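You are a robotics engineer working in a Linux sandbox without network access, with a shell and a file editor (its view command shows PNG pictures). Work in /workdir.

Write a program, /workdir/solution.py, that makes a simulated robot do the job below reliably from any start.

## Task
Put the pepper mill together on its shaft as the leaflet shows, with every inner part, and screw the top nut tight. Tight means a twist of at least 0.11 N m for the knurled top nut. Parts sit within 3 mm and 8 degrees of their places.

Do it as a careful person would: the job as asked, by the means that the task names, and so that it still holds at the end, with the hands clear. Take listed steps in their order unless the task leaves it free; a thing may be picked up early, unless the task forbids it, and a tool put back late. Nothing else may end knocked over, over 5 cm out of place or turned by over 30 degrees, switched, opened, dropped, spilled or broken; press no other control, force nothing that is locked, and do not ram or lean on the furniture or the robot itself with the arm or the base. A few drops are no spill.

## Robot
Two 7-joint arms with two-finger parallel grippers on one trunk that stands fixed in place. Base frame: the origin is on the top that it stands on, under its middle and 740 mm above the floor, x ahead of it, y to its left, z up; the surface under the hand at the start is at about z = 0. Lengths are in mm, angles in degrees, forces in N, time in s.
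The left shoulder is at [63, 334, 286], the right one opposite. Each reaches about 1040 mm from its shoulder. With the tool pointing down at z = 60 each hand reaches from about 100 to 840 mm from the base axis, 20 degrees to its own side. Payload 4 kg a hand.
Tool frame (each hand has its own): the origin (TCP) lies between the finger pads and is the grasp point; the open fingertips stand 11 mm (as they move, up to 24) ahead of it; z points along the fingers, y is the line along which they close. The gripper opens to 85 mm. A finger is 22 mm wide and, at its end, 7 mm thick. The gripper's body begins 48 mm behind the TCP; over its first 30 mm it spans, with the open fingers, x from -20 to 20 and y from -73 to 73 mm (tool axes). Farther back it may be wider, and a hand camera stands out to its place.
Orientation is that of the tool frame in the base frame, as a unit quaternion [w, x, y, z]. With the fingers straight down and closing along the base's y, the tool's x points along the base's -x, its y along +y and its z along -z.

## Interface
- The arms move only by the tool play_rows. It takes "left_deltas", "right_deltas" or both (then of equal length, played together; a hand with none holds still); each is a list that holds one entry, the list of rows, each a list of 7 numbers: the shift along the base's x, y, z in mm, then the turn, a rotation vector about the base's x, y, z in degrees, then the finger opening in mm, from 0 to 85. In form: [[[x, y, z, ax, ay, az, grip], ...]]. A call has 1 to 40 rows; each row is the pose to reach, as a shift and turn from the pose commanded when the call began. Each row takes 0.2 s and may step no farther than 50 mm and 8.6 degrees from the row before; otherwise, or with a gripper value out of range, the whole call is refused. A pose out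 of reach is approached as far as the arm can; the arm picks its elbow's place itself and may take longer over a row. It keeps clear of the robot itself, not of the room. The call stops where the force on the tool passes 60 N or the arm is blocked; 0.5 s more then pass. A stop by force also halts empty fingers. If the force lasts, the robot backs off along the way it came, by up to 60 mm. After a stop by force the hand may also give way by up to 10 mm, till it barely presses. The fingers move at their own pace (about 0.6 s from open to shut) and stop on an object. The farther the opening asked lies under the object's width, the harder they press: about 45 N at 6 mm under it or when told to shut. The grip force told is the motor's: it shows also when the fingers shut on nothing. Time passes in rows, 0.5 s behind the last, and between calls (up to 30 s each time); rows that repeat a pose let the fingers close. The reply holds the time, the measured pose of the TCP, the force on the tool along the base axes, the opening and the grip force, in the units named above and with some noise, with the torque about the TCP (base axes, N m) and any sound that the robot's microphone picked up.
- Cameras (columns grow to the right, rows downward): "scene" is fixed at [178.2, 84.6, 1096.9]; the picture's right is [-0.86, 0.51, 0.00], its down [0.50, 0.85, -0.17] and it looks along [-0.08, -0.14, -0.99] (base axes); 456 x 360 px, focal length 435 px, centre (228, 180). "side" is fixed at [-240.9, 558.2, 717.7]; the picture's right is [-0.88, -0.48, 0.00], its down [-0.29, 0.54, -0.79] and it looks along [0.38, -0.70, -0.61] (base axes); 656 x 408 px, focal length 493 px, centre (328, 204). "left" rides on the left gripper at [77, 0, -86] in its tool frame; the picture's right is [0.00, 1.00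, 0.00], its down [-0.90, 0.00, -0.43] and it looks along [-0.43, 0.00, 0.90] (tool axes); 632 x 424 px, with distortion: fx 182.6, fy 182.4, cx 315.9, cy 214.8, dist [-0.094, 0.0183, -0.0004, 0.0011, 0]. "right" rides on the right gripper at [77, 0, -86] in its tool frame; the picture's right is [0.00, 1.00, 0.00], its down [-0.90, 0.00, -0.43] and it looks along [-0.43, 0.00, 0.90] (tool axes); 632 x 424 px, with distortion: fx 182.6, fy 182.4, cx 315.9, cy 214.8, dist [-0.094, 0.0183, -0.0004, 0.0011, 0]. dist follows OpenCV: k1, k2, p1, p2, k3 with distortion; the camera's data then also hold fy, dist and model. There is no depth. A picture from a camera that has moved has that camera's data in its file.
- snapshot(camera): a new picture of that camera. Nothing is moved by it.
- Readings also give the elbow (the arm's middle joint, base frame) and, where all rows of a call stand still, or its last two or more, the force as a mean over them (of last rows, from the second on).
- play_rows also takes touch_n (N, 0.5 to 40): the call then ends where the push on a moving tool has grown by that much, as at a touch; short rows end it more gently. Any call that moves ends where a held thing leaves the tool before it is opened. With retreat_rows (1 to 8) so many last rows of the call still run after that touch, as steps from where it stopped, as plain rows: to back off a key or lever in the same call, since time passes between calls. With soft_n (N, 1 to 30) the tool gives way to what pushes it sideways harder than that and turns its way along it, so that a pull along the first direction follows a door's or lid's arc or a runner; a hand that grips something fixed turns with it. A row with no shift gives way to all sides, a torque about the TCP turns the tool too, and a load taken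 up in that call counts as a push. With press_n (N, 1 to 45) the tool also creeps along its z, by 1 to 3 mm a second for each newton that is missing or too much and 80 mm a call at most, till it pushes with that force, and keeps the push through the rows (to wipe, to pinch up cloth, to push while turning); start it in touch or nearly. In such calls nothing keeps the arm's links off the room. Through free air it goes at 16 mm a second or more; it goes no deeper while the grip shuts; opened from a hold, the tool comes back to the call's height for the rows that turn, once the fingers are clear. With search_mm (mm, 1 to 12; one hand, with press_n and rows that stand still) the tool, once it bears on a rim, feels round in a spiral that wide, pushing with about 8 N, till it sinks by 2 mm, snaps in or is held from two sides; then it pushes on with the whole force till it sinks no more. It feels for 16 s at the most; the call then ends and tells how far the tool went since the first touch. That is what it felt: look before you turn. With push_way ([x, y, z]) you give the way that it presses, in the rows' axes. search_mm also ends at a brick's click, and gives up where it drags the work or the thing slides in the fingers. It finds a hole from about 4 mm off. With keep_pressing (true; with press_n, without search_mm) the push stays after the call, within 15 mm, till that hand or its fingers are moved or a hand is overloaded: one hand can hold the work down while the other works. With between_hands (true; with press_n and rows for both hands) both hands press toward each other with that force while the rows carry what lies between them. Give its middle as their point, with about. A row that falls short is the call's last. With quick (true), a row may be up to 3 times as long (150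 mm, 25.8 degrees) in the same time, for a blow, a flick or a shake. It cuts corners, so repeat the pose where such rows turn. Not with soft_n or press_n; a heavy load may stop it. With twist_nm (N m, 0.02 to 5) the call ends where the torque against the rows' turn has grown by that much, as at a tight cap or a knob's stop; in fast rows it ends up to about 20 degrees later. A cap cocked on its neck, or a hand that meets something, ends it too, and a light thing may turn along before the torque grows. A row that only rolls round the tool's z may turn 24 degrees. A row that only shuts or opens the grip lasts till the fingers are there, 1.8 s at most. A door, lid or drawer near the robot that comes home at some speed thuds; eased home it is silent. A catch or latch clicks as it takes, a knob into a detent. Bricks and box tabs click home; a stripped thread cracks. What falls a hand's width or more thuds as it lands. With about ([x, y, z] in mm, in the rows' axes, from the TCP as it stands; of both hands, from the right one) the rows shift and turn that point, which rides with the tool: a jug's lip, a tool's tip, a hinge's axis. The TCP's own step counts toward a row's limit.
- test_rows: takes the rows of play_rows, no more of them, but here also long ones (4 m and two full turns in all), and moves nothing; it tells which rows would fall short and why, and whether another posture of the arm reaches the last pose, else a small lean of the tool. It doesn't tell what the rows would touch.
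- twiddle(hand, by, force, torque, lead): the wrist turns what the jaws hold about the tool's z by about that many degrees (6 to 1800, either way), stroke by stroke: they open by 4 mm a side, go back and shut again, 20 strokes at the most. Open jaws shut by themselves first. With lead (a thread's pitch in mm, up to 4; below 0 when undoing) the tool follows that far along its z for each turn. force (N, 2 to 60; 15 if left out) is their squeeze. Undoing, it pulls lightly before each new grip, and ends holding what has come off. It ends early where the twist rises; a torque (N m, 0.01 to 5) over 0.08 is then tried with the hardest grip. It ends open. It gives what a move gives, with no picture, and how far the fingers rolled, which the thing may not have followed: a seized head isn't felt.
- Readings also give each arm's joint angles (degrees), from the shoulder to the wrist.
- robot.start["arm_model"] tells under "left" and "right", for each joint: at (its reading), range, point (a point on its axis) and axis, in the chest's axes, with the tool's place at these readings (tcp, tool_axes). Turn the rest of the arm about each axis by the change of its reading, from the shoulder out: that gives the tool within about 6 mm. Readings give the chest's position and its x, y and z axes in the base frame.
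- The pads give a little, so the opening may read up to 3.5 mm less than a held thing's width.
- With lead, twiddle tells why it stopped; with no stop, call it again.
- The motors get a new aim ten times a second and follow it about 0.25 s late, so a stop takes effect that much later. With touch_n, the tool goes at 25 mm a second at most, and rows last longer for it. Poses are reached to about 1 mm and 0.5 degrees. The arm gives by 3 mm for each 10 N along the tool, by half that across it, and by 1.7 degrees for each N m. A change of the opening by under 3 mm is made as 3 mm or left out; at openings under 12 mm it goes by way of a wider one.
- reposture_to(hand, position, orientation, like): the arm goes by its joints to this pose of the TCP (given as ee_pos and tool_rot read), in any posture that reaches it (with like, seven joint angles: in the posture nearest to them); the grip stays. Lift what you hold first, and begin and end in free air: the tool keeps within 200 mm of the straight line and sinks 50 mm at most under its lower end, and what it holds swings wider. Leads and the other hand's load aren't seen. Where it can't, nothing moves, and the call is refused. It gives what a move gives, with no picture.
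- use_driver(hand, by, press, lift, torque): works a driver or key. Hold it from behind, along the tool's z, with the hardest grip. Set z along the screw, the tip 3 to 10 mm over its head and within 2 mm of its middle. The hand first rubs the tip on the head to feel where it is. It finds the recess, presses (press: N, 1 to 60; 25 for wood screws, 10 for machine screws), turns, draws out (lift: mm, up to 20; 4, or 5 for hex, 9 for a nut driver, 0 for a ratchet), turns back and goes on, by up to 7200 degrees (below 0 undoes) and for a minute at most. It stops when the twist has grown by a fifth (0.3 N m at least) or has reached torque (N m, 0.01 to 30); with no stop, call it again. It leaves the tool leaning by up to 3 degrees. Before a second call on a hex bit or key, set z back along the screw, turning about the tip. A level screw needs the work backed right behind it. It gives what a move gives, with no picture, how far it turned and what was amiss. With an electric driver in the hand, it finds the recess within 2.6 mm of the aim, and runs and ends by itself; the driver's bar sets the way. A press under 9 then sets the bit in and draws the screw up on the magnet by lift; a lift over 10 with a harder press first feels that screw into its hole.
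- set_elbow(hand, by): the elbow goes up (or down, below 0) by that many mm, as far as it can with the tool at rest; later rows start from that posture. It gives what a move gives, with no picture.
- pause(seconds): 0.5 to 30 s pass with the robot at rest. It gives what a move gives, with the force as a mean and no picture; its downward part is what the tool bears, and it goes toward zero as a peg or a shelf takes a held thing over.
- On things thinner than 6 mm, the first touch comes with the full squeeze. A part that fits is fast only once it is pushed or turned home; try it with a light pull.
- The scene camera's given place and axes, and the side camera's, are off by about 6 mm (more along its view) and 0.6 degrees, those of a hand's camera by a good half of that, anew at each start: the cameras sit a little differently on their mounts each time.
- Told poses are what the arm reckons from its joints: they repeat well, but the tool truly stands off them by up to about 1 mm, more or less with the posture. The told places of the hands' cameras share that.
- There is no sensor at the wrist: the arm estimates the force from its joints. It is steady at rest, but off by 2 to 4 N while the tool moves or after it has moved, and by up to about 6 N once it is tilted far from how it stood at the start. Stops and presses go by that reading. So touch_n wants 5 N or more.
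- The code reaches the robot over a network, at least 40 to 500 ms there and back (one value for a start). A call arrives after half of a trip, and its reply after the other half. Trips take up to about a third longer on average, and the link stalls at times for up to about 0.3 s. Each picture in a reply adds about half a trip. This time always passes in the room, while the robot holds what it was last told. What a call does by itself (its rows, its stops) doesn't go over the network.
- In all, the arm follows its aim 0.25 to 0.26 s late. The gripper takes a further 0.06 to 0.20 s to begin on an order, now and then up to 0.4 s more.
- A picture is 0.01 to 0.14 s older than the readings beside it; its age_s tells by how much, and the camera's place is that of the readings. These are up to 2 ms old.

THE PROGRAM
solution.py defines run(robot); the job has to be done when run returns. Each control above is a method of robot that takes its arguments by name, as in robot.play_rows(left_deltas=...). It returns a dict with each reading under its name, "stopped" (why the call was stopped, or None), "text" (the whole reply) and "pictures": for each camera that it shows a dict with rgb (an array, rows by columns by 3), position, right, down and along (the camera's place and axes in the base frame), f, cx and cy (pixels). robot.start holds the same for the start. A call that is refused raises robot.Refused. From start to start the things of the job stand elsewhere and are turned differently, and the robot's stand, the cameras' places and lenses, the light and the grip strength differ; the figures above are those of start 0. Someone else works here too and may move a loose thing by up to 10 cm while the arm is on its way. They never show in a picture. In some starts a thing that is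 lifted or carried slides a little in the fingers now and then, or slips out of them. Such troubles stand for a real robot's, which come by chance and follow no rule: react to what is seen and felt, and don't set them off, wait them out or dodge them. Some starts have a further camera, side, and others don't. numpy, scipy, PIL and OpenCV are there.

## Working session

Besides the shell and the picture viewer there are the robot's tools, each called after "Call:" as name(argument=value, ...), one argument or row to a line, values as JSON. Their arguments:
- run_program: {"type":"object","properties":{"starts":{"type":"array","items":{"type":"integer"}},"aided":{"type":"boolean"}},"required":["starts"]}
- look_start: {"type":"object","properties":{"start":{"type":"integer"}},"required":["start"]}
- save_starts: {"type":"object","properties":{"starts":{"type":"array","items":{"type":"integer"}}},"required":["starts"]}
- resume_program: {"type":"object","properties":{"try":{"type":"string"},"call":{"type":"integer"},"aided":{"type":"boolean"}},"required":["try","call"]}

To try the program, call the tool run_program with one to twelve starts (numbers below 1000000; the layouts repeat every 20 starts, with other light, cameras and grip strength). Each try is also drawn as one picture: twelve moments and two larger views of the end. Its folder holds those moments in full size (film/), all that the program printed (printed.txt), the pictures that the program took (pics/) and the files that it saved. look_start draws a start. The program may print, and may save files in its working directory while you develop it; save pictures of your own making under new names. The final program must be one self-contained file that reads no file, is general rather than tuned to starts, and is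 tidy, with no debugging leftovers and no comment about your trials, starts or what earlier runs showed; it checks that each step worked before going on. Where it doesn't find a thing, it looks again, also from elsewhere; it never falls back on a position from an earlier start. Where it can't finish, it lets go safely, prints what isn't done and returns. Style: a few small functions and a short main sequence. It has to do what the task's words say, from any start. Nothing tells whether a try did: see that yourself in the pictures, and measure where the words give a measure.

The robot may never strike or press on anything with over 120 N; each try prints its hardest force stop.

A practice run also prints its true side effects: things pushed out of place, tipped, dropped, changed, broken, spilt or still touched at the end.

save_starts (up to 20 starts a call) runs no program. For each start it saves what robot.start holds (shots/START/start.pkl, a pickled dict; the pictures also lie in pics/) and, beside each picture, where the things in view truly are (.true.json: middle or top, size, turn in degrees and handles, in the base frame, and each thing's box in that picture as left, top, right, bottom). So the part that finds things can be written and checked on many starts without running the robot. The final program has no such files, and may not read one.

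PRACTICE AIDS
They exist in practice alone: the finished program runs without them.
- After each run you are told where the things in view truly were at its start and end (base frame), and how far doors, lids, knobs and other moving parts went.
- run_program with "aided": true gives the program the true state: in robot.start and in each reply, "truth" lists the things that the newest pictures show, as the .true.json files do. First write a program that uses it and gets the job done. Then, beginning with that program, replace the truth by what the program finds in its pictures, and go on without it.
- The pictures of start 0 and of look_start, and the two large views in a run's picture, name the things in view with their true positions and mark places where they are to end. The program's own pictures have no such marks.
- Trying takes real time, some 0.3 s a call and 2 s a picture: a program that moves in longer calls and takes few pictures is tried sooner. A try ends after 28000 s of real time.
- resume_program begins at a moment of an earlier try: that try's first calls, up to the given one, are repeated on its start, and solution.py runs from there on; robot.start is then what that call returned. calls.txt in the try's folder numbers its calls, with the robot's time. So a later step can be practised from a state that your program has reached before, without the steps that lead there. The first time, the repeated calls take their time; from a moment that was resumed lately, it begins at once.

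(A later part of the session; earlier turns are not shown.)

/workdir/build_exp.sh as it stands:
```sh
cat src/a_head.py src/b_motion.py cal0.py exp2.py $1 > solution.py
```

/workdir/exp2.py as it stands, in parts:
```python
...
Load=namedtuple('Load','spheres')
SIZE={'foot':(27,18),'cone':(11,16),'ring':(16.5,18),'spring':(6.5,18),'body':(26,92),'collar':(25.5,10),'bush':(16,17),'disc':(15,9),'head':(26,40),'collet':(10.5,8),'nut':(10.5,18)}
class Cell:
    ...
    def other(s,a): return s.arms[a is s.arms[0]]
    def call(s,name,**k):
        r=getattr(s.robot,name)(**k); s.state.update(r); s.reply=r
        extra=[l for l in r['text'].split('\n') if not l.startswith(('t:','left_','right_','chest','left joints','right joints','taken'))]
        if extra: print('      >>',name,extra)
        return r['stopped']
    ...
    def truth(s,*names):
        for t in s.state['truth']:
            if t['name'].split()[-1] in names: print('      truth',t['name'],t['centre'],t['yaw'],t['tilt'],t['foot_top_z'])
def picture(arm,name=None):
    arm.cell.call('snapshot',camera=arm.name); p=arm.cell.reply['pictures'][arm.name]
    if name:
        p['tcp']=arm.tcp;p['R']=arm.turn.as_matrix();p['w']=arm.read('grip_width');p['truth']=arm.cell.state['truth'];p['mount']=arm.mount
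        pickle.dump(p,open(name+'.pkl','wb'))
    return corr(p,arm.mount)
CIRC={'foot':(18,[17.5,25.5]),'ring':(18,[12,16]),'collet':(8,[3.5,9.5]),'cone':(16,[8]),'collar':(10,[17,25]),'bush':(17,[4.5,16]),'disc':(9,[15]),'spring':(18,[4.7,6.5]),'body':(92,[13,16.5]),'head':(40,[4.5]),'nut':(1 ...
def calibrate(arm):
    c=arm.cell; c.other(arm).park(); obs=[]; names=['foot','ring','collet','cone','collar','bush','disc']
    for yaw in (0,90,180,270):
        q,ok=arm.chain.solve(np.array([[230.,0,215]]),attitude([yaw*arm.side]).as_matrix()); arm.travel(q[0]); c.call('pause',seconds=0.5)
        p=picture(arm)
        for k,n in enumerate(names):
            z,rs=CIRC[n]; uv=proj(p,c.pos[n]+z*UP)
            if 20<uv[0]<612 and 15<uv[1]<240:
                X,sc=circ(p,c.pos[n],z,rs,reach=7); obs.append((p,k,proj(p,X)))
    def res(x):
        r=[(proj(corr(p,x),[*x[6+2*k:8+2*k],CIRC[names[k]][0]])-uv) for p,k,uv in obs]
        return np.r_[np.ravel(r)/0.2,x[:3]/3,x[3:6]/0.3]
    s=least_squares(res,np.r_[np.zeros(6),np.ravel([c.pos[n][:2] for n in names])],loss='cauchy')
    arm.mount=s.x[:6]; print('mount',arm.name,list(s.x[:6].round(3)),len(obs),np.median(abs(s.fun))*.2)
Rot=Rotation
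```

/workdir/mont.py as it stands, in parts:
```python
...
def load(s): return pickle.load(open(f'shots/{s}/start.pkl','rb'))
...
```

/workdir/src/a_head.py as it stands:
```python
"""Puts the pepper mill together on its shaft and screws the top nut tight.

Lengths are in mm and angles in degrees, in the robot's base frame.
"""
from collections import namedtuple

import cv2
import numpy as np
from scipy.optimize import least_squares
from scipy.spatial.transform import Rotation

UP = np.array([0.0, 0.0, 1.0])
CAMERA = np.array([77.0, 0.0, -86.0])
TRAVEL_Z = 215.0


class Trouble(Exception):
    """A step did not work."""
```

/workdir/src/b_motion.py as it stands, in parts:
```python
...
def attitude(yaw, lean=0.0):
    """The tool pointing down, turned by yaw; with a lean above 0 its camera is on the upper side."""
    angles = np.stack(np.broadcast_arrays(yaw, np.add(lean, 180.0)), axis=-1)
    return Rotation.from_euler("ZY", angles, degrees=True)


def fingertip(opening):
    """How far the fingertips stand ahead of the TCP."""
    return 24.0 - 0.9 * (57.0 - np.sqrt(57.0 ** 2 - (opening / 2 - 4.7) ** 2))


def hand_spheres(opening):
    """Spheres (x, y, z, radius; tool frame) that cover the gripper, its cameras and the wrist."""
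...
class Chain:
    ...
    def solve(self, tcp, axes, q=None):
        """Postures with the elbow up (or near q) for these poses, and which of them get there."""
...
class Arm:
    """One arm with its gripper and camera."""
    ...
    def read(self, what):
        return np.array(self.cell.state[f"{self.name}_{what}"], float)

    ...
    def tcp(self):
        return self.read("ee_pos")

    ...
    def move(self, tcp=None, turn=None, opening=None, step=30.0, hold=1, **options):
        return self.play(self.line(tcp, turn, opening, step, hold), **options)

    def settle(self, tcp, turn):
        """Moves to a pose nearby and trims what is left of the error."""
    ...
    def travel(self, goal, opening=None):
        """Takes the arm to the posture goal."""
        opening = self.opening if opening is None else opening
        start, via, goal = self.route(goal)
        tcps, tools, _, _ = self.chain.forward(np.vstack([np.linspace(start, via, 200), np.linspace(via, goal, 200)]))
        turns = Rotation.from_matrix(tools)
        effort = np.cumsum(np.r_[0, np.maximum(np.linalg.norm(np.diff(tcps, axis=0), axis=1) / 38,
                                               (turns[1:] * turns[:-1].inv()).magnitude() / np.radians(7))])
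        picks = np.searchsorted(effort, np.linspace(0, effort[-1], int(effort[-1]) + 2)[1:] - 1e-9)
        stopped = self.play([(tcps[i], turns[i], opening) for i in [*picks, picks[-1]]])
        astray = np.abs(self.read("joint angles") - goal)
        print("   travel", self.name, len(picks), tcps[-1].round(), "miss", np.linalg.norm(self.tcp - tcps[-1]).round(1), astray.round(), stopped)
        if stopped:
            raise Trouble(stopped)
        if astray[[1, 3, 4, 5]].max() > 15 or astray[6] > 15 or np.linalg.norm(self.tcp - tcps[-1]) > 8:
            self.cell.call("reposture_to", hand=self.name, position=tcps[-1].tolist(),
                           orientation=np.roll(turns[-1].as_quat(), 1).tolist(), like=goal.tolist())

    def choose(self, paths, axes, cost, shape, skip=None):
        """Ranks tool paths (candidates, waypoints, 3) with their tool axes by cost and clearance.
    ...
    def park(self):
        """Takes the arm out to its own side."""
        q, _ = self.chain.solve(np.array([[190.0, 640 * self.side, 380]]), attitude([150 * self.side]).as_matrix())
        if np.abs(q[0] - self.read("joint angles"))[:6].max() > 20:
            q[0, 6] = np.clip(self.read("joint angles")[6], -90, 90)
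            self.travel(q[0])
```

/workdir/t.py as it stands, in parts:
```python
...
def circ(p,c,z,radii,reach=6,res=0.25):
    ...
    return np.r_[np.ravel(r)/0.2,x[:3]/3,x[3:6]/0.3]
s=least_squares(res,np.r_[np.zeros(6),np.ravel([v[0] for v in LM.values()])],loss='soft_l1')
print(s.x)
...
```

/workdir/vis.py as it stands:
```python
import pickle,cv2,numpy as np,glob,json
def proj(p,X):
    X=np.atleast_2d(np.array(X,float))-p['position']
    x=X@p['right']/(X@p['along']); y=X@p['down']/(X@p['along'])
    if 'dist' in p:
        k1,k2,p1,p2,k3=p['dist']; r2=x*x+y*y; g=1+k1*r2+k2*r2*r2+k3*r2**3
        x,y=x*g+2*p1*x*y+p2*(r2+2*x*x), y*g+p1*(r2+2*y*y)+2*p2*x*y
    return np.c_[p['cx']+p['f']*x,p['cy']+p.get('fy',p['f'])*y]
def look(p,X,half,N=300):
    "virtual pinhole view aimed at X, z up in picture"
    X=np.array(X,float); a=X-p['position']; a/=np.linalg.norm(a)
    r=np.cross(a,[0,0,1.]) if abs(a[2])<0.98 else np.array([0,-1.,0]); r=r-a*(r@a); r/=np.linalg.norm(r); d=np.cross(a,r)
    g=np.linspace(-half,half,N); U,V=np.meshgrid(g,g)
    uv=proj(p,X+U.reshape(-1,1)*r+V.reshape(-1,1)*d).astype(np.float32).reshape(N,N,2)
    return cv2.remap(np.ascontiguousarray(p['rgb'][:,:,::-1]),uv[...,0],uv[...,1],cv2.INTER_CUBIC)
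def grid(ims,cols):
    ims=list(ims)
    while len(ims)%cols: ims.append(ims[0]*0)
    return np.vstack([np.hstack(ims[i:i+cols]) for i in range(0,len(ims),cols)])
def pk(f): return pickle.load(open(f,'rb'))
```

```bash
cd /workdir
python3 - <<'E'
from vis import *
d='runs/006_start18/'
ims=[]
for n in ['cone','spring','body','collar','bush']:
    ims.append(look(pk(d+'tip_'+n+'.pkl'),[266,93,159],20,300))
for k in ('grip','over','up'):
  for n in ['cone','spring','body','collar','bush']:
    p=pk(d+k+'_'+n+'.pkl')
    ims.append(look(p,p['tcp']-[0,0,12 if n!='body' else 40],35 if n!='body' else 70,300) if k!='up' else look(p,[266,93,20 if n in('cone','spring') else 110],45,300))
cv2.imwrite('v/a.png',grid(ims,5))
E
```

```text
(no output)
```

View /workdir/v/a.png

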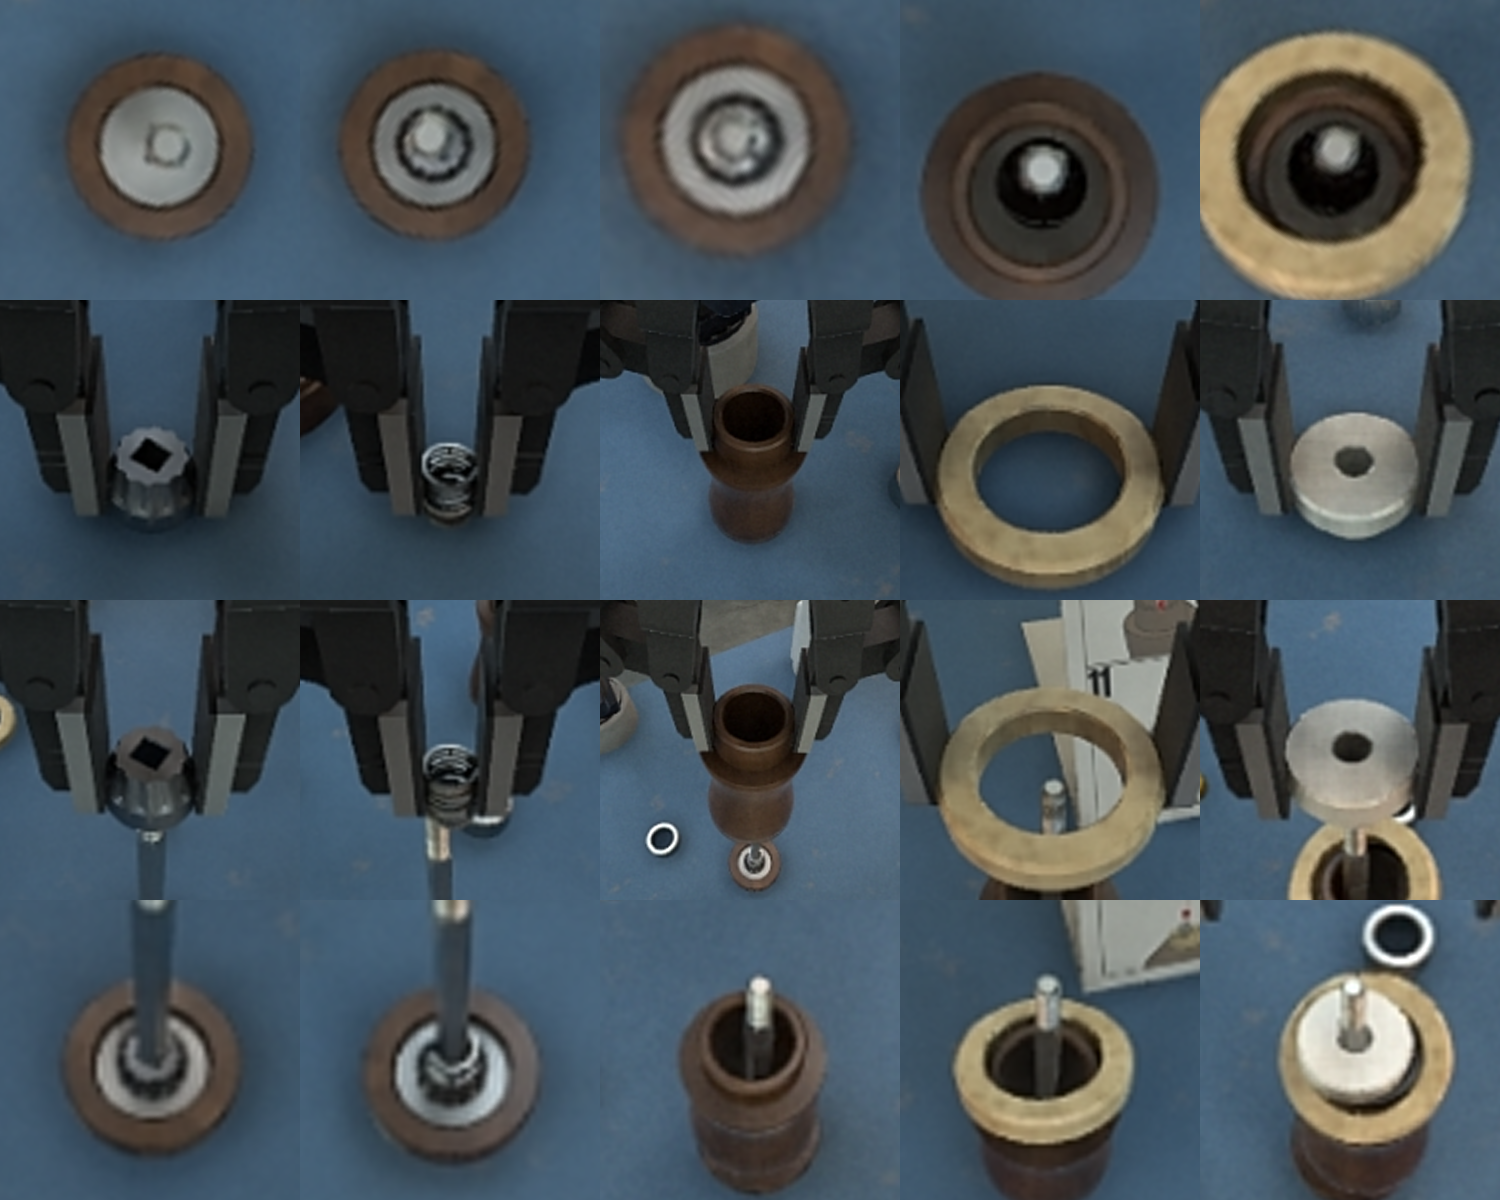

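```bash
cd /workdir; python3 - <<'E'
s=open('exp2.py').read()
s=s.replace("for yaw in (0,90,180,270):\n        q,ok=arm.chain.solve(np.array([[230.,0,215]])","for yaw,at in ((0,[260,-60,260]),(90,[160,-60,200]),(180,[160,60,260]),(270,[260,60,200]),(270,[200,-80,200])):\n        q,ok=arm.chain.solve(np.array([at])*[1.,arm.side,1]")
s=s.replace("list(s.x[:6].round(3))","s.x[:6].round(3)").replace("loss='cauchy'","loss='soft_l1'")
open('exp2.py','w').write(s)
s=open('src/b_motion.py').read()
s=s.replace('''        print("   travel", self.name, len(picks), tcps[-1].round(), "miss", np.linalg.norm(self.tcp - tcps[-1]).round(1), astray.round(), stopped)\n''','')
open('src/b_motion.py','w').write(s)
E
cat > e4.py <<'E'
GRIP={'foot':(6,125),'cone':(22,1.5),'ring':(33,7),'spring':(13,7),'body':(33,79),'collar':(51,1.5),'bush':(32,8),'disc':(30,1.5),'head':(52,10),'collet':(21,1.5),'nut':(21,2)}
def pick(c,n):
  for attempt in range(3):
    d,tipz=GRIP[n]; op=min(85,d+18); z=tipz+fingertip(d); P=c.pos[n]+z*UP
    yaws=np.arange(0,360,15.); R=attitude(yaws); paths=np.array([[P*[1,1,0]+h*UP for h in np.linspace(max(215,z+130),z,6)]]*len(yaws))
    for a in sorted(c.arms,key=lambda a:-np.linalg.norm(a.chain.point[0,:2]-P[:2])):
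        c.other(a).park()
        r=a.choose(paths,R.as_matrix(),0*yaws,hand_spheres(op),n)
        if r: break
    sc,i,q=r[0]; print('pick',n,a.name,yaws[i],round(sc,1))
    a.travel(q,op); a.settle(P+(SIZE[n][1]-tipz+15 if n!='foot' else 50)*UP,R[i]); p=picture(a,'pre_'+n)
    X,s=circ(p,c.pos[n],*CIRC[n]); print('   seen',X.round(1),round(s,1),'truth',c.pos[n])
    P=np.r_[X[:2],z]; a.settle(P+10*UP,R[i]); a.settle(P,R[i])
    a.move(opening=max(0,d-8),hold=4); print('   width',a.read('grip_width'),a.read('grip_force'),a.tcp,a.read('wrist_force'))
    picture(a,'grip_'+n)
    if n=='foot':
        a.move(P+25*UP,R[i]); a.move(np.array([230,-0,z+25]),R[i]); c.truth(n); a.move(np.array([230,0,z+3]),R[i]); a.move(np.array([230,0,z-1]),R[i],step=1.5,touch_n=5); a.move(opening=30,hold=4); a.move(np.array([230,0,230]),R[i]); picture(a); c.truth(n)
        c.pos['foot']=np.array([230.,0,0]); return
    if a.move(paths[i,0],R[i]):
        picture(a); c.truth(n); c.pos[n]=np.array([[*t['centre'][:2],0.] for t in c.state['truth'] if t['name'].endswith(n)][0]); continue
    a.load=Load(np.array([[0,0,z-h,SIZE[n][0]] for h in np.linspace(SIZE[n][0]*.6,SIZE[n][1],3)])); del c.pos[n]
    picture(a,'lift_'+n); c.truth(n)
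    return a,z,yaws[i]
def fit(c,n,a,z,yaw0,seat):
    F=c.pos['foot']; yaws=np.arange(0,360,15.)
    if n in('cone','disc'): yaws=(yaw0+c.yaw['foot']-c.yaw[n]+np.arange(4)*90.)%360
    if n=='nut': yaws=np.array([90.*a.side])
    R=attitude(yaws); paths=np.array([[F+(z+h)*UP for h in (200,170)]]*len(yaws))
    sc,i,q=a.choose(paths,R.as_matrix(),0*yaws,hand_spheres(a.opening),'foot')[0]
    a.travel(q); R=R[i]; off=R.apply(CAMERA)*[1,1,0]
    a.settle(F+(z+170)*UP-off,R); p=picture(a,'tip_'+n)
    X,s=circ(p,a.foot,159,[2.2],reach=1.5); print('   tip',X.round(2),round(s,1),a.foot.round(2))
    T=a.foot*[1,1,0]
    a.settle(T+(z+162)*UP,R); picture(a,'over_'+n); print('   over',a.tcp,a.read('wrist_force'))
    low=max(seat+z-2,114)
    st=a.move(T+low*UP,R,step=3,touch_n=6); print('   down',a.tcp,'bottom',round(a.tcp[2]-z,1),a.read('wrist_force')); picture(a,'down_'+n); c.truth(n,'foot')
    if n=='nut': return
    a.move(opening=GRIP[n][0]+14,hold=4); a.load=None
    a.move(T+225*UP,R); picture(a,'up_'+n); c.truth(n,'foot')
def run(robot):
    c=Cell(robot)
    for a in c.arms: calibrate(a)
    pick(c,'foot')
    for a in c.arms:
        c.other(a).park(); R=attitude(90*a.side); q,_=a.chain.solve((c.pos['foot']+200*UP-R.apply(CAMERA)*[1,1,0])[None],R.as_matrix()[None]); a.travel(q[0]); c.call('pause',seconds=.5)
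        a.foot=circ(picture(a,'foot_'+a.name),c.pos['foot'],*CIRC['foot'])[0]; print('foot',a.foot)
    c.yaw['foot']=[t['yaw'] for t in c.state['truth'] if t['name'].endswith('foot')][0]
    for n,seat in (('cone',9),('ring',9),('spring',25),('body',18),('collar',94),('bush',100),('disc',112),('head',100),('collet',140),('nut',145)):
        r=pick(c,n); fit(c,n,*r,seat)
    print(r[0].name)
E
sh build_exp.sh e4.py
```

```text
(no output)
```

Call:
run_program(
  starts=[12],
  aided=true,
)

```text
start 12: the program crashed; ended at 492 s after 279 calls; force stops 1, the hardest at 66 N; side effects: mill foot is still touched; picture: runs/007_start12/film.png
truly, at the start (base frame, mm): pepper mill foot middle [132.0, 139.0, 80.0], turned -31.0 degrees; grinding cone middle [124.0, 215.0, 8.0], turned -98.0 degrees; grinding ring middle [229.0, 150.0, 9.0], turned 170.0 degrees; mill spring middle [324.0, 33.0, 9.0], turned 138.0 degrees; mill body middle [185.0, -278.0, 46.0], turned -82.0 degrees; maple collar middle [274.0, 258.0, 5.0], turned -88.0 degrees; guide bush middle [157.0, -190.0, 9.0], turned 175.0 degrees; drive disc middle [218.0, 47.0, 5.0], turned 17.0 degrees; mill head middle [220.0, -87.0, 20.0], turned 178.0 degrees; brass collet middle [210.0, -8.0, 4.0], turned 39.0 degrees; knurled top nut middle [119.0, 46.0, 9.0], turned 58.0 degrees; leaflet middle [484.0, -28.0, 133.0], turned -93.0 degrees
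truly, at the end (base frame, mm): pepper mill foot middle [182.0, 52.0, 80.0], turned -50.0 degrees; grinding cone middle [320.0, -177.0, 11.0], turned -74.0 degrees; grinding ring middle [256.0, 16.0, 9.0], turned 151.0 degrees; mill spring middle [278.0, -43.0, 7.0], turned -27.0 degrees; mill body middle [216.0, -3.0, 59.0], turned -112.0 degrees; maple collar middle [322.0, -15.0, 5.0], turned 83.0 degrees; guide bush middle [263.0, 19.0, 27.0], turned 32.0 degrees; drive disc middle [226.0, 50.0, 5.0], turned 33.0 degrees; mill head middle [220.0, -87.0, 20.0], turned 178.0 degrees; brass collet middle [210.0, -8.0, 4.0], turned 38.0 degrees; knurled top nut middle [119.0, 46.0, 9.0], turned 58.0 degrees; leaflet middle [484.0, -28.0, 133.0], turned -93.0 degrees; walnut spindle middle [260.0, 655.0, 57.0], turned 90.0 degrees; walnut spindle middle [260.0, 605.0, 57.0], turned 90.0 degrees; walnut spindle middle [260.0, 705.0, 57.0], turned 90.0 degrees; walnut spindle middle [260.0, 555.0, 57.0], turned 90.0 degrees
226.35   0.55 159.  ] 2.6 [ 2.2617e+02 -1.6000e-01  1.8000e+01]
   over [225.6  -0.7 183.4] [1.2 1.  3.1]
      >> play_rows ["stopped in row 22 (right hand): the force on the tool changed by as much as was asked; the commanded pose now lies on the row's line, as far along as the tool got"]
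   down [226.1   0.3 126.7] bottom 104.7 [-0.1 -0.5  4.4]
      truth pepper mill foot [184.0, 46.0, 80.0] -51.0 0 [0.0, 159.0]
      truth maple collar [226.0, 2.0, 110.0] -133.0 1 [105.0, 116.0]
      truth pepper mill foot [184.0, 46.0, 80.0] -51.0 0 [0.0, 159.0]
      truth maple collar [322.0, -15.0, 5.0] 83.0 0 [0.0, 10.0]
pick bush left 30.0 8.7
   seen [ 158.1 -189.5   17. ] 3.7 truth [ 157. -190.    0.]
   width 32.4 33.4 [ 158.6 -189.4   31.1] [ 0.2  0.1 -1.5]
      truth guide bush [155.0, -191.0, 192.0] 176.0 0 [184.0, 201.0]
   tip [226.19   2.13 159.  ] 3.0 [224.76   2.95  18.  ]
   over [225.1   1.9 193. ] [-0.3  0.3 -1.6]
      >> play_rows ["stopped in row 21 (left hand): the force on the tool changed by as much as was asked; the commanded pose now lies on the row's line, as far along as the tool got"]
   down [224.8   3.3 137.8] bottom 106.8 [ 1.1  1.2 -1.2]
      truth pepper mill foot [184.0, 46.0, 80.0] -51.0 0 [0.0, 159.0]
      truth guide bush [224.0, 2.0, 115.0] -154.0 0 [107.0, 124.0]
      truth pepper mill foot [184.0, 46.0, 80.0] -51.0 0 [0.0, 159.0]
      truth guide bush [263.0, 19.0, 27.0] 32.0 180 [18.0, 35.0]
pick disc right 105.0 65.5
   seen [218.1  43.5   9. ] 1.1 truth [218.  47.   0.]
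      >> play_rows ['stops so far: 1, the hardest at 66 N', 'stopped in row 3 (right hand): the force on the tool passed its limit at 66 N (the readings are from after the stop); the commanded pose is now the measured one']
Traceback (most recent call last):
  File "solution.py", line 371, in run
    r=pick(c,n); fit(c,n,*r,seat)
  File "solution.py", line 335, in pick
    P=np.r_[X[:2],z]; a.settle(P+10*UP,R[i]); a.settle(P,R[i])
                                              ~~~~~~~~^^^^^^^^
  File "solution.py", line 181, in settle
    raise Trouble(stopped)
<run_path>.Trouble: stopped in row 3 (right hand): the force on the tool passed its limit at 66 N (the readings are from after the stop); the commanded pose is now the measured one
```

```bash
cd /workdir; cut -c1-150 runs/007_start12/printed.txt | uniq | grep -v "foot \[230.0, 0.0, 80.0\]" | head -130; tail -2 runs/007_start12/calls.txt
```

```text
mount left [-0.837  2.432 -0.805  0.076  0.102  0.422] 25 0.08648288606335086
mount right [ 0.494  1.106  2.291 -0.207 -0.252 -0.051] 26 0.08930234070987808
pick foot right 135.0 3.7
   seen [133.7 138.6  18. ] 1.8 truth [132. 139.   0.]
   width 6.0 33.0 [133.5 138.5 149. ] [0.7 0.4 3. ]
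      truth pepper mill foot [207.0, 24.0, 83.0] -50.0 22 [-1.0, 168.0]
      >> play_rows ["stopped in row 4 (right hand): the force on the tool changed by as much as was asked; the commanded pose now lies on the row's li
      truth pepper mill foot [184.0, 46.0, 80.0] -51.0 0 [0.0, 159.0]
foot [224.76248196   2.94658681  18.        ]
foot [ 2.26166163e+02 -1.61966264e-01  1.80000000e+01]
pick cone right 240.0 13.0
   seen [124.1 214.8  16. ] 3.6 truth [124. 215.   0.]
   width 22.0 32.5 [124.7 214.7  25.5] [-0.3  0.2  1.1]
      truth grinding cone [124.0, 214.0, 197.0] -98.0 0 [189.0, 206.0]
   tip [225.36  -0.43 159.  ] 1.5 [ 2.2617e+02 -1.6000e-01  1.8000e+01]
   over [ 2.257e+02 -2.000e-01  1.877e+02] [ 1.  -0.4  1. ]
   down [ 2.263e+02 -1.000e-01  1.135e+02] bottom 88.3 [0.1 0.  2.3]
      truth pepper mill foot [184.0, 46.0, 80.0] -51.0 0 [0.0, 159.0]
      truth grinding cone [226.0, 0.0, 96.0] -151.0 0 [88.0, 104.0]
      truth pepper mill foot [184.0, 46.0, 80.0] -51.0 0 [0.0, 159.0]
      truth grinding cone [261.0, 10.0, 10.0] -47.0 109 [-7.0, 28.0]
pick ring right 225.0 8.4
   seen [229.7 149.9  18. ] 3.3 truth [229. 150.   0.]
   width 34.0 33.1 [229.7 149.7  30.2] [0.8 0.8 3.4]
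      truth grinding ring [230.0, 150.0, 194.0] 170.0 0 [185.0, 203.0]
   tip [225.73  -0.89 159.  ] 1.6 [ 2.2617e+02 -1.6000e-01  1.8000e+01]
   over [ 2.262e+02 -1.000e-01  1.921e+02] [ 0.7 -0.3  2.2]
   down [226.5  -0.5 113.8] bottom 83.9 [1.  0.1 1.8]
      truth pepper mill foot [184.0, 46.0, 80.0] -51.0 0 [0.0, 159.0]
      truth grinding ring [226.0, -1.0, 93.0] 170.0 0 [84.0, 102.0]
      truth pepper mill foot [184.0, 46.0, 80.0] -51.0 0 [0.0, 159.0]
      truth grinding ring [256.0, 16.0, 9.0] 151.0 0 [0.0, 18.0]
pick spring right 210.0 9.0
   seen [324.6  32.6  18. ] 2.9 truth [324.  33.   0.]
   width 13.6 29.4 [324.5  32.7  31.8] [-0.7 -0.1  3.9]
      truth mill spring [324.0, 33.0, 192.0] 138.0 0 [183.0, 201.0]
   tip [225.49  -0.59 159.  ] 1.5 [ 2.2617e+02 -1.6000e-01  1.8000e+01]
   over [226.5  -0.3 193.4] [-1.7  0.5  3.3]
   down [226.4  -0.6 113.7] bottom 82.7 [0.3 0.  3.2]
      truth pepper mill foot [184.0, 46.0, 80.0] -51.0 0 [0.0, 159.0]
      truth mill spring [226.0, -1.0, 91.0] 152.0 0 [82.0, 100.0]
      truth pepper mill foot [184.0, 46.0, 80.0] -51.0 0 [0.0, 159.0]
      truth mill spring [278.0, -43.0, 7.0] -27.0 90 [-1.0, 15.0]
pick body left 165.0 5.7
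   seen [ 184.4 -276.5   92. ] 2.9 truth [ 185. -278.    0.]
   width 33.2 33.2 [ 183.8 -275.9  101.5] [-0.2  0.1 -0.7]
      truth mill body [187.0, -278.0, 176.0] -83.0 1 [130.0, 223.0]
   tip [223.76   1.33 159.  ] 1.6 [224.76   2.95  18.  ]
   over [224.6   3.3 264.3] [ 0.1  0.5 -2.1]
      >> play_rows ["stopped in row 10 (left hand): the force on the tool changed by as much as was asked; the commanded pose now lies on the row's li
   down [224.6   2.5 119.2] bottom 17.3 [ 0.1  0.  -0.8]
      truth pepper mill foot [184.0, 46.0, 80.0] -51.0 0 [0.0, 159.0]
      truth mill body [226.0, 2.0, 64.0] -112.0 1 [18.0, 110.0]
      truth pepper mill foot [184.0, 46.0, 80.0] -51.0 0 [0.0, 159.0]
      truth mill body [217.0, -3.0, 59.0] -112.0 13 [5.0, 112.0]
pick collar right 315.0 11.2
   seen [275.8 258.3  10. ] 2.3 truth [274. 258.   0.]
   width 51.2 33.8 [276.2 258.3  21.7] [-0.5 -0.4  2.9]
      truth maple collar [273.0, 258.0, 199.0] -88.0 0 [193.0, 204.0]
   tip [226.35   0.55 159.  ] 2.6 [ 2.2617e+02 -1.6000e-01  1.8000e+01]
   over [225.6  -0.7 183.4] [1.2 1.  3.1]
      >> play_rows ["stopped in row 22 (right hand): the force on the tool changed by as much as was asked; the commanded pose now lies on the row's l
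   down [226.1   0.3 126.7] bottom 104.7 [-0.1 -0.5  4.4]
      truth pepper mill foot [184.0, 46.0, 80.0] -51.0 0 [0.0, 159.0]
      truth maple collar [226.0, 2.0, 110.0] -133.0 1 [105.0, 116.0]
      truth pepper mill foot [184.0, 46.0, 80.0] -51.0 0 [0.0, 159.0]
      truth maple collar [322.0, -15.0, 5.0] 83.0 0 [0.0, 10.0]
pick bush left 30.0 8.7
   seen [ 158.1 -189.5   17. ] 3.7 truth [ 157. -190.    0.]
   width 32.4 33.4 [ 158.6 -189.4   31.1] [ 0.2  0.1 -1.5]
      truth guide bush [155.0, -191.0, 192.0] 176.0 0 [184.0, 201.0]
   tip [226.19   2.13 159.  ] 3.0 [224.76   2.95  18.  ]
   over [225.1   1.9 193. ] [-0.3  0.3 -1.6]
      >> play_rows ["stopped in row 21 (left hand): the force on the tool changed by as much as was asked; the commanded pose now lies on the row's li
   down [224.8   3.3 137.8] bottom 106.8 [ 1.1  1.2 -1.2]
      truth pepper mill foot [184.0, 46.0, 80.0] -51.0 0 [0.0, 159.0]
      truth guide bush [224.0, 2.0, 115.0] -154.0 0 [107.0, 124.0]
      truth pepper mill foot [184.0, 46.0, 80.0] -51.0 0 [0.0, 159.0]
      truth guide bush [263.0, 19.0, 27.0] 32.0 180 [18.0, 35.0]
pick disc right 105.0 65.5
   seen [218.1  43.5   9. ] 1.1 truth [218.  47.   0.]
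      >> play_rows ['stops so far: 1, the hardest at 66 N', 'stopped in row 3 (right hand): the force on the tool passed its limit at 66 N (the readin
Traceback (most recent call last):
  File "solution.py", line 371, in run
    r=pick(c,n); fit(c,n,*r,seat)
  File "solution.py", line 335, in pick
    P=np.r_[X[:2],z]; a.settle(P+10*UP,R[i]); a.settle(P,R[i])
                                              ~~~~~~~~^^^^^^^^
  File "solution.py", line 181, in settle
    raise Trouble(stopped)
<run_path>.Trouble: stopped in row 3 (right hand): the force on the tool passed its limit at 66 N (the readings are from after the stop); the commande
278 490.5 s play_rows
279 491.7 s play_rows
```

```bash
cd /workdir
grep -n "" runs/007_start12/calls.txt | sed -n 34,62p | cut -d: -f2 | tr '\n' ';'
cat > e5.py <<'E'
class C2(Cell):
    def __init__(s,robot):
        s.robot=robot; s.state=dict(robot.start); 
        st=MODEL; s.state['arm_model']=robot.start.get('arm_model',st); s.arms=[Arm(s,'left'),Arm(s,'right')]
def run(robot):
    print(list(robot.start))
    c=C2(robot); a=c.arms[1]; a.opening=0; R=a.turn; P=a.tcp; print(P,a.read('grip_width'))
    def st(): 
        picture(a); print(a.tcp,a.read('grip_width'),a.read('grip_force'),a.read('wrist_force')); c.truth('foot')
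    st()
    a.move(P+25*UP,R); st()
    a.move(P+60*UP,R); st()
    a.move(P+60*UP+[50,-60,0],R); st()
    a.move(P+60*UP,R); st()
    a.move(P+2*UP,R); st(); a.move(opening=30,hold=4); a.move(P+80*UP,R); st()
    P=a.tcp; cmd=np.zeros(3)
    for d,n in [([0,0,0],1),([.5,0,0],3),([.5,0,0],3),([.5,0,0],3),([.5,0,0],3),([-.5,0,0],3),([-.5,0,0],3),([-.5,0,0],3),([-.5,0,0],3),([0,.5,0],3),([0,.5,0],3),([0,.5,0],3),([0,-.5,0],3),([0,-.5,0],3),([0,-.5,0],3),([0,0,0],8),([20,0,0],1),([0,0,0],3),([0,0,0],8),([-20,0,0],3),([0,0,0],8),([0,20,0],3),([0,-20,0],3),([0,0,20],3),([0,0,-20],3),([0,0,0],8),([0,0,-3],3),([0,0,-3],3),([0,0,-3],3)]:
        c.call('play_rows',right_deltas=[[[*d,0,0,0,30]]*n]); cmd+=d; print(d,n,(a.tcp-P-cmd).round(1),(a.turn*R.inv()).as_rotvec(degrees=True).round(2))
E
python3 -c "
import pickle; print('MODEL=',pickle.load(open('shots/12/start.pkl','rb'))['arm_model'])" >> e5.py; sh build_exp.sh e5.py; ls runs/007_start12/pics | grep right.json | tr '\n' ' '
```

```text
34 71.6 s reposture_to;35 72.8 s pause;36 73.0 s snapshot;37 74.6 s play_rows;38 76.9 s play_rows;39 79.2 s play_rows;40 80.5 s play_rows;41 81.9 s play_rows;42 83.2 s play_rows;43 83.4 s snapshot;44 85.2 s play_rows;45 86.5 s play_rows;46 87.9 s play_rows;47 89.2 s play_rows;48 90.5 s play_rows;49 92.7 s play_rows;50 92.9 s snapshot;51 94.1 s play_rows;52 96.2 s play_rows;53 97.3 s play_rows;54 98.8 s play_rows;55 100.9 s play_rows;56 102.4 s play_rows;57 102.7 s snapshot;58 108.1 s play_rows;59 116.0 s play_rows;60 117.2 s pause;61 117.5 s snapshot;62 122.7 s play_rows;000_right.json 032_right.json 036_right.json 040_right.json 044_right.json 049_right.json 057_right.json 066_right.json 075_right.json 087_right.json 092_right.json 103_right.json 105_right.json 112_right.json 118_right.json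 121_right.json 124_right.json 132_right.json 140_right.json 142_right.json 146_right.json 151_right.json 154_right.json 157_right.json 165_right.json 176_right.json 178_right.json 185_right.json 190_right.json 192_right.json 196_right.json 244_right.json 254_right.json 257_right.json 263_right.json 268_right.json 271_right.json 274_right.json 319_right.json 
```

Call:
resume_program(
  try="007_start12",
  call=50,
  aided=true,
)

```text
start 12: the program ran to its end; ended at 148 s after 43 calls; force stops 0; side effects: none; picture: runs/008_start12/film.png
truly, at the start (base frame, mm): pepper mill foot middle [132.0, 139.0, 80.0], turned -31.0 degrees; grinding cone middle [124.0, 215.0, 8.0], turned -98.0 degrees; grinding ring middle [229.0, 150.0, 9.0], turned 170.0 degrees; mill spring middle [324.0, 33.0, 9.0], turned 138.0 degrees; mill body middle [185.0, -278.0, 46.0], turned -82.0 degrees; maple collar middle [274.0, 258.0, 5.0], turned -88.0 degrees; guide bush middle [157.0, -190.0, 9.0], turned 175.0 degrees; drive disc middle [218.0, 47.0, 5.0], turned 17.0 degrees; mill head middle [220.0, -87.0, 20.0], turned 178.0 degrees; brass collet middle [210.0, -8.0, 4.0], turned 39.0 degrees; knurled top nut middle [119.0, 46.0, 9.0], turned 58.0 degrees; leaflet middle [484.0, -28.0, 133.0], turned -93.0 degrees
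truly, at the end (base frame, mm): pepper mill foot middle [130.0, 142.0, 80.0], turned -44.0 degrees; grinding cone middle [124.0, 215.0, 8.0], turned -98.0 degrees; grinding ring middle [229.0, 150.0, 9.0], turned 170.0 degrees; mill spring middle [324.0, 33.0, 9.0], turned 138.0 degrees; mill body middle [185.0, -278.0, 46.0], turned -82.0 degrees; maple collar middle [274.0, 258.0, 5.0], turned -88.0 degrees; guide bush middle [157.0, -190.0, 9.0], turned 175.0 degrees; drive disc middle [218.0, 47.0, 5.0], turned 17.0 degrees; mill head middle [220.0, -87.0, 20.0], turned 178.0 degrees; brass collet middle [210.0, -8.0, 4.0], turned 39.0 degrees; knurled top nut middle [119.0, 46.0, 9.0], turned 58.0 degrees; walnut spindle middle [260.0, 655.0, 57.0], turned 90.0 degrees; walnut spindle middle [260.0, 605.0, 57.0], turned 90.0 degrees; walnut spindle middle [260.0, 705.0, 57.0], turned 90.0 degrees; walnut spindle middle [260.0, 555.0, 57.0], turned 90.0 degrees; drilled spindle block middle [260.0, 630.0, 10.0], turned -90.0 degrees
 'right_wrist_force', 'right_ft_torque', 'right_grip_width', 'right_grip_force', 'right_joint angles', 'right_elbow', 'chest position', 'chest axes', 'taken', 'truth', 'pictures', 'arm_model']
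[133.2 138.2 149.2] 6.0
[133.2 138.2 149.2] 6.0 33.0 [0.6 0.4 2.9]
      truth pepper mill foot [133.0, 139.0, 80.0] -46.0 0 [0.0, 159.0]
[133.7 138.  174.1] 5.6 32.3 [-0.1 -1.   1.3]
      truth pepper mill foot [131.0, 143.0, 80.0] -44.0 1 [0.0, 160.0]
[132.7 138.8 209.5] 5.6 32.1 [-0.8  0.1  1. ]
      truth pepper mill foot [130.0, 143.0, 115.0] -44.0 1 [35.0, 195.0]
[183.6  77.5 208.6] 5.6 31.8 [-0.5 -1.2  1.9]
      truth pepper mill foot [180.0, 82.0, 115.0] -44.0 1 [35.0, 195.0]
[132.7 138.9 209.6] 5.6 31.4 [ 0.6 -0.1  0.5]
      truth pepper mill foot [130.0, 143.0, 116.0] -44.0 1 [36.0, 196.0]
[133.2 139.9 160.5] 5.6 31.9 [ 0.1 -3.6 20.1]
      truth pepper mill foot [130.0, 142.0, 80.0] -44.0 0 [0.0, 159.0]
[134.2 136.2 219.8] 30.0 0.1 [1.8 0.  1.6]
      truth pepper mill foot [130.0, 142.0, 80.0] -44.0 0 [0.0, 159.0]
[0, 0, 0] 1 [ 0.   0.1 -0.3] [-0.41 -0.08 -0.15]
[0.5, 0, 0] 3 [-0.5  0.1 -0.2] [-0.41 -0.08 -0.15]
[0.5, 0, 0] 3 [-0.4  1.  -0.4] [-0.41 -0.08 -0.15]
[0.5, 0, 0] 3 [-0.9  1.  -0.3] [-0.41 -0.08 -0.15]
[0.5, 0, 0] 3 [-0.8  0.  -0.2] [-0.45 -0.19 -0.15]
[-0.5, 0, 0] 3 [-0.4  0.1 -0.3] [-0.41 -0.08 -0.15]
[-0.5, 0, 0] 3 [-0.6  0.9 -0.3] [-0.41 -0.08 -0.15]
[-0.5, 0, 0] 3 [-1.   0.3 -0.2] [-0.45 -0.19 -0.15]
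[-0.5, 0, 0] 3 [-0.5  0.3 -0.3] [-0.41 -0.08 -0.15]
[0, 0.5, 0] 3 [-0.8  0.6 -0.3] [-0.41 -0.08 -0.15]
[0, 0.5, 0] 3 [-0.8  0.1 -0.2] [-0.41 -0.08 -0.15]
[0, 0.5, 0] 3 [ 0.3  0.1 -0.5] [-0.41 -0.08 -0.15]
[0, -0.5, 0] 3 [ 0.3  0.6 -0.5] [-0.41 -0.08 -0.15]
[0, -0.5, 0] 3 [-0.8  0.6 -0.2] [-0.45 -0.19 -0.15]
[0, -0.5, 0] 3 [-0.8  1.  -0.3] [-0.41 -0.08 -0.15]
[0, 0, 0] 8 [-0.8  1.  -0.3] [-0.41 -0.08 -0.15]
[20, 0, 0] 1 [-0.8  0.4 -0.5] [-0.41 -0.08 -0.15]
[0, 0, 0] 3 [-0.8  0.4 -0.5] [-0.45 -0.19 -0.15]
[0, 0, 0] 8 [-0.8  0.4 -0.5] [-0.45 -0.19 -0.15]
[-20, 0, 0] 3 [-0.6  0.2  0. ] [-0.45 -0.19 -0.15]
[0, 0, 0] 8 [-0.5  0.2 -0.1] [-0.41 -0.08 -0.15]
[0, 20, 0] 3 [0.2 0.3 0.1] [-0.41 -0.08 -0.15]
[0, -20, 0] 3 [-0.2  0.2 -0.1] [-0.45 -0.19 -0.15]
[0, 0, 20] 3 [-0.7  0.4  0.3] [-0.45 -0.19 -0.15]
[0, 0, -20] 3 [-0.5  0.5 -0.1] [-0.41 -0.08 -0.15]
[0, 0, 0] 8 [-0.5  0.5 -0.1] [-0.41 -0.08 -0.15]
[0, 0, -3] 3 [-0.6  0.5  0. ] [-0.41 -0.08 -0.15]
[0, 0, -3] 3 [-0.6  0.6 -0.3] [-0.41 -0.08 -0.15]
[0, 0, -3] 3 [-0.6  0.5 -0.1] [-0.41 -0.08 -0.15]
```

```bash
cd /workdir
sed -i "s/^    pick(c,'foot')$//" e4.py; sed -i "s/^Rot=Rotation/Rot=Rotation; np.set_printoptions(suppress=True,precision=2)/" exp2.py; sed -i "s/if extra: print('      >>',name,extra)/if extra: print('      >>',name,[e.split('; the commanded')[0] for e in extra])/" exp2.py; sh build_exp.sh e4.py
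```

```text
(no output)
```

Call:
run_program(
  starts=[18],
  aided=true,
)

```text
start 18: the program crashed; ended at 490 s after 296 calls; force stops 0; side effects: none; picture: runs/009_start18/film.png
truly, at the start (base frame, mm): pepper mill foot middle [265.0, 93.0, 80.0], turned 82.0 degrees; grinding cone middle [183.0, 147.0, 8.0], turned 149.0 degrees; grinding ring middle [195.0, 20.0, 9.0], turned -147.0 degrees; mill spring middle [237.0, 159.0, 9.0], turned -163.0 degrees; mill body middle [127.0, -62.0, 46.0], turned 135.0 degrees; maple collar middle [96.0, 192.0, 5.0], turned 153.0 degrees; guide bush middle [176.0, -279.0, 9.0], turned 117.0 degrees; drive disc middle [415.0, 246.0, 5.0], turned -41.0 degrees; mill head middle [227.0, 373.0, 20.0], turned -98.0 degrees; brass collet middle [298.0, -61.0, 4.0], turned -167.0 degrees; knurled top nut middle [108.0, -234.0, 9.0], turned 0.0 degrees; leaflet middle [476.0, -109.0, 133.0], turned -78.0 degrees
truly, at the end (base frame, mm): pepper mill foot middle [261.0, 93.0, 80.0], turned 80.0 degrees; grinding cone middle [100.0, -400.0, 4.0], turned 59.0 degrees; grinding ring middle [260.0, 93.0, 19.0], turned -155.0 degrees; mill spring middle [437.0, 145.0, 7.0], turned -45.0 degrees; mill body middle [266.0, 95.0, 73.0], turned 150.0 degrees; maple collar middle [268.0, 95.0, 108.0], turned 127.0 degrees; guide bush middle [445.0, 237.0, 9.0], turned 5.0 degrees; drive disc middle [464.0, 132.0, 5.0], turned 76.0 degrees; mill head middle [227.0, 373.0, 20.0], turned -98.0 degrees; brass collet middle [298.0, -61.0, 4.0], turned -167.0 degrees; knurled top nut middle [108.0, -234.0, 9.0], turned 0.0 degrees; padauk handle middle [210.0, -690.0, 40.0], turned 90.0 degrees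; blackwood handle middle [300.0, -690.0, 40.0], turned 90.0 degrees; acorn finial middle [140.0, 590.0, 12.0], turned 90.0 degrees; boxwood handle middle [210.0, -780.0, 40.0], turned 90.0 degrees; acorn finial middle [70.0, 590.0, 12.0], turned 90.0 degrees
4.6] [0.3 1.5 0. ]
      >> play_rows ['stopped in row 17 (right hand): the force on the tool changed by as much as was asked']
   down [266.   95.  140.1] bottom 118.1 [-1.1 -0.2  1. ]
      truth pepper mill foot [261.0, 93.0, 80.0] 80.0 0 [0.0, 159.0]
      truth maple collar [265.0, 95.0, 123.0] 123.0 3 [116.0, 130.0]
      truth pepper mill foot [261.0, 93.0, 80.0] 80.0 0 [0.0, 159.0]
      truth maple collar [265.0, 95.0, 119.0] 118.0 25 [101.0, 138.0]
pick bush left 150.0 8.8
   seen [ 177.1 -278.7   17. ] 3.5 truth [ 176. -279.    0.]
   width 32.0 30.8 [ 177.2 -278.7   31.6] [-0.7 -1.   0.3]
      truth guide bush [175.0, -278.0, 192.0] 118.0 0 [183.0, 200.0]
   tip [267.58  93.27 159.  ] 2.6 [266.55  94.04  18.  ]
   over [266.9  93.7 192.9] [-0.6  0.   0.3]
      >> play_rows ['stopped in row 3 (left hand): the force on the tool changed by as much as was asked']
   down [267.2  93.6 190.7] bottom 159.7 [-0.1 -0.2  1.7]
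      truth pepper mill foot [261.0, 93.0, 80.0] 80.0 0 [0.0, 159.0]
      truth guide bush [266.0, 93.0, 167.0] -152.0 1 [159.0, 176.0]
      >> play_rows ['heard: thud']
      truth pepper mill foot [261.0, 93.0, 80.0] 80.0 0 [0.0, 159.0]
      truth guide bush [443.0, 238.0, 9.0] 3.0 180 [0.0, 17.0]
pick disc right 0.0 12.7
   seen [413.  247.3   9. ] 1.1 truth [415. 246.   0.]
   width 29.5 25.4 [413.5 247.7  24.2] [-2.6 -0.3  0.2]
      truth drive disc [416.0, 245.0, 196.0] -37.0 0 [191.0, 200.0]
   tip [265.25  93.12 159.  ] 2.5 [265.71  94.31  18.  ]
   over [266.2  94.1 186. ] [-1.1  1.5 -0.2]
      >> play_rows ['stopped in row 4 (right hand): the force on the tool changed by as much as was asked']
   down [266.   94.5 182.7] bottom 158.0 [-0.3  0.8  0.1]
      truth pepper mill foot [261.0, 93.0, 80.0] 80.0 0 [0.0, 159.0]
      truth drive disc [267.0, 92.0, 163.0] -90.0 1 [159.0, 168.0]
      >> play_rows ['heard: thud']
      truth pepper mill foot [261.0, 93.0, 80.0] 80.0 0 [0.0, 159.0]
      truth drive disc [464.0, 132.0, 5.0] 76.0 180 [0.0, 9.0]
Traceback (most recent call last):
  File "solution.py", line 371, in run
    r=pick(c,n); fit(c,n,*r,seat)
  File "solution.py", line 332, in pick
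    sc,i,q=r[0]; print('pick',n,a.name,yaws[i],round(sc,1))
           ~^^^
IndexError: list index out of range
```

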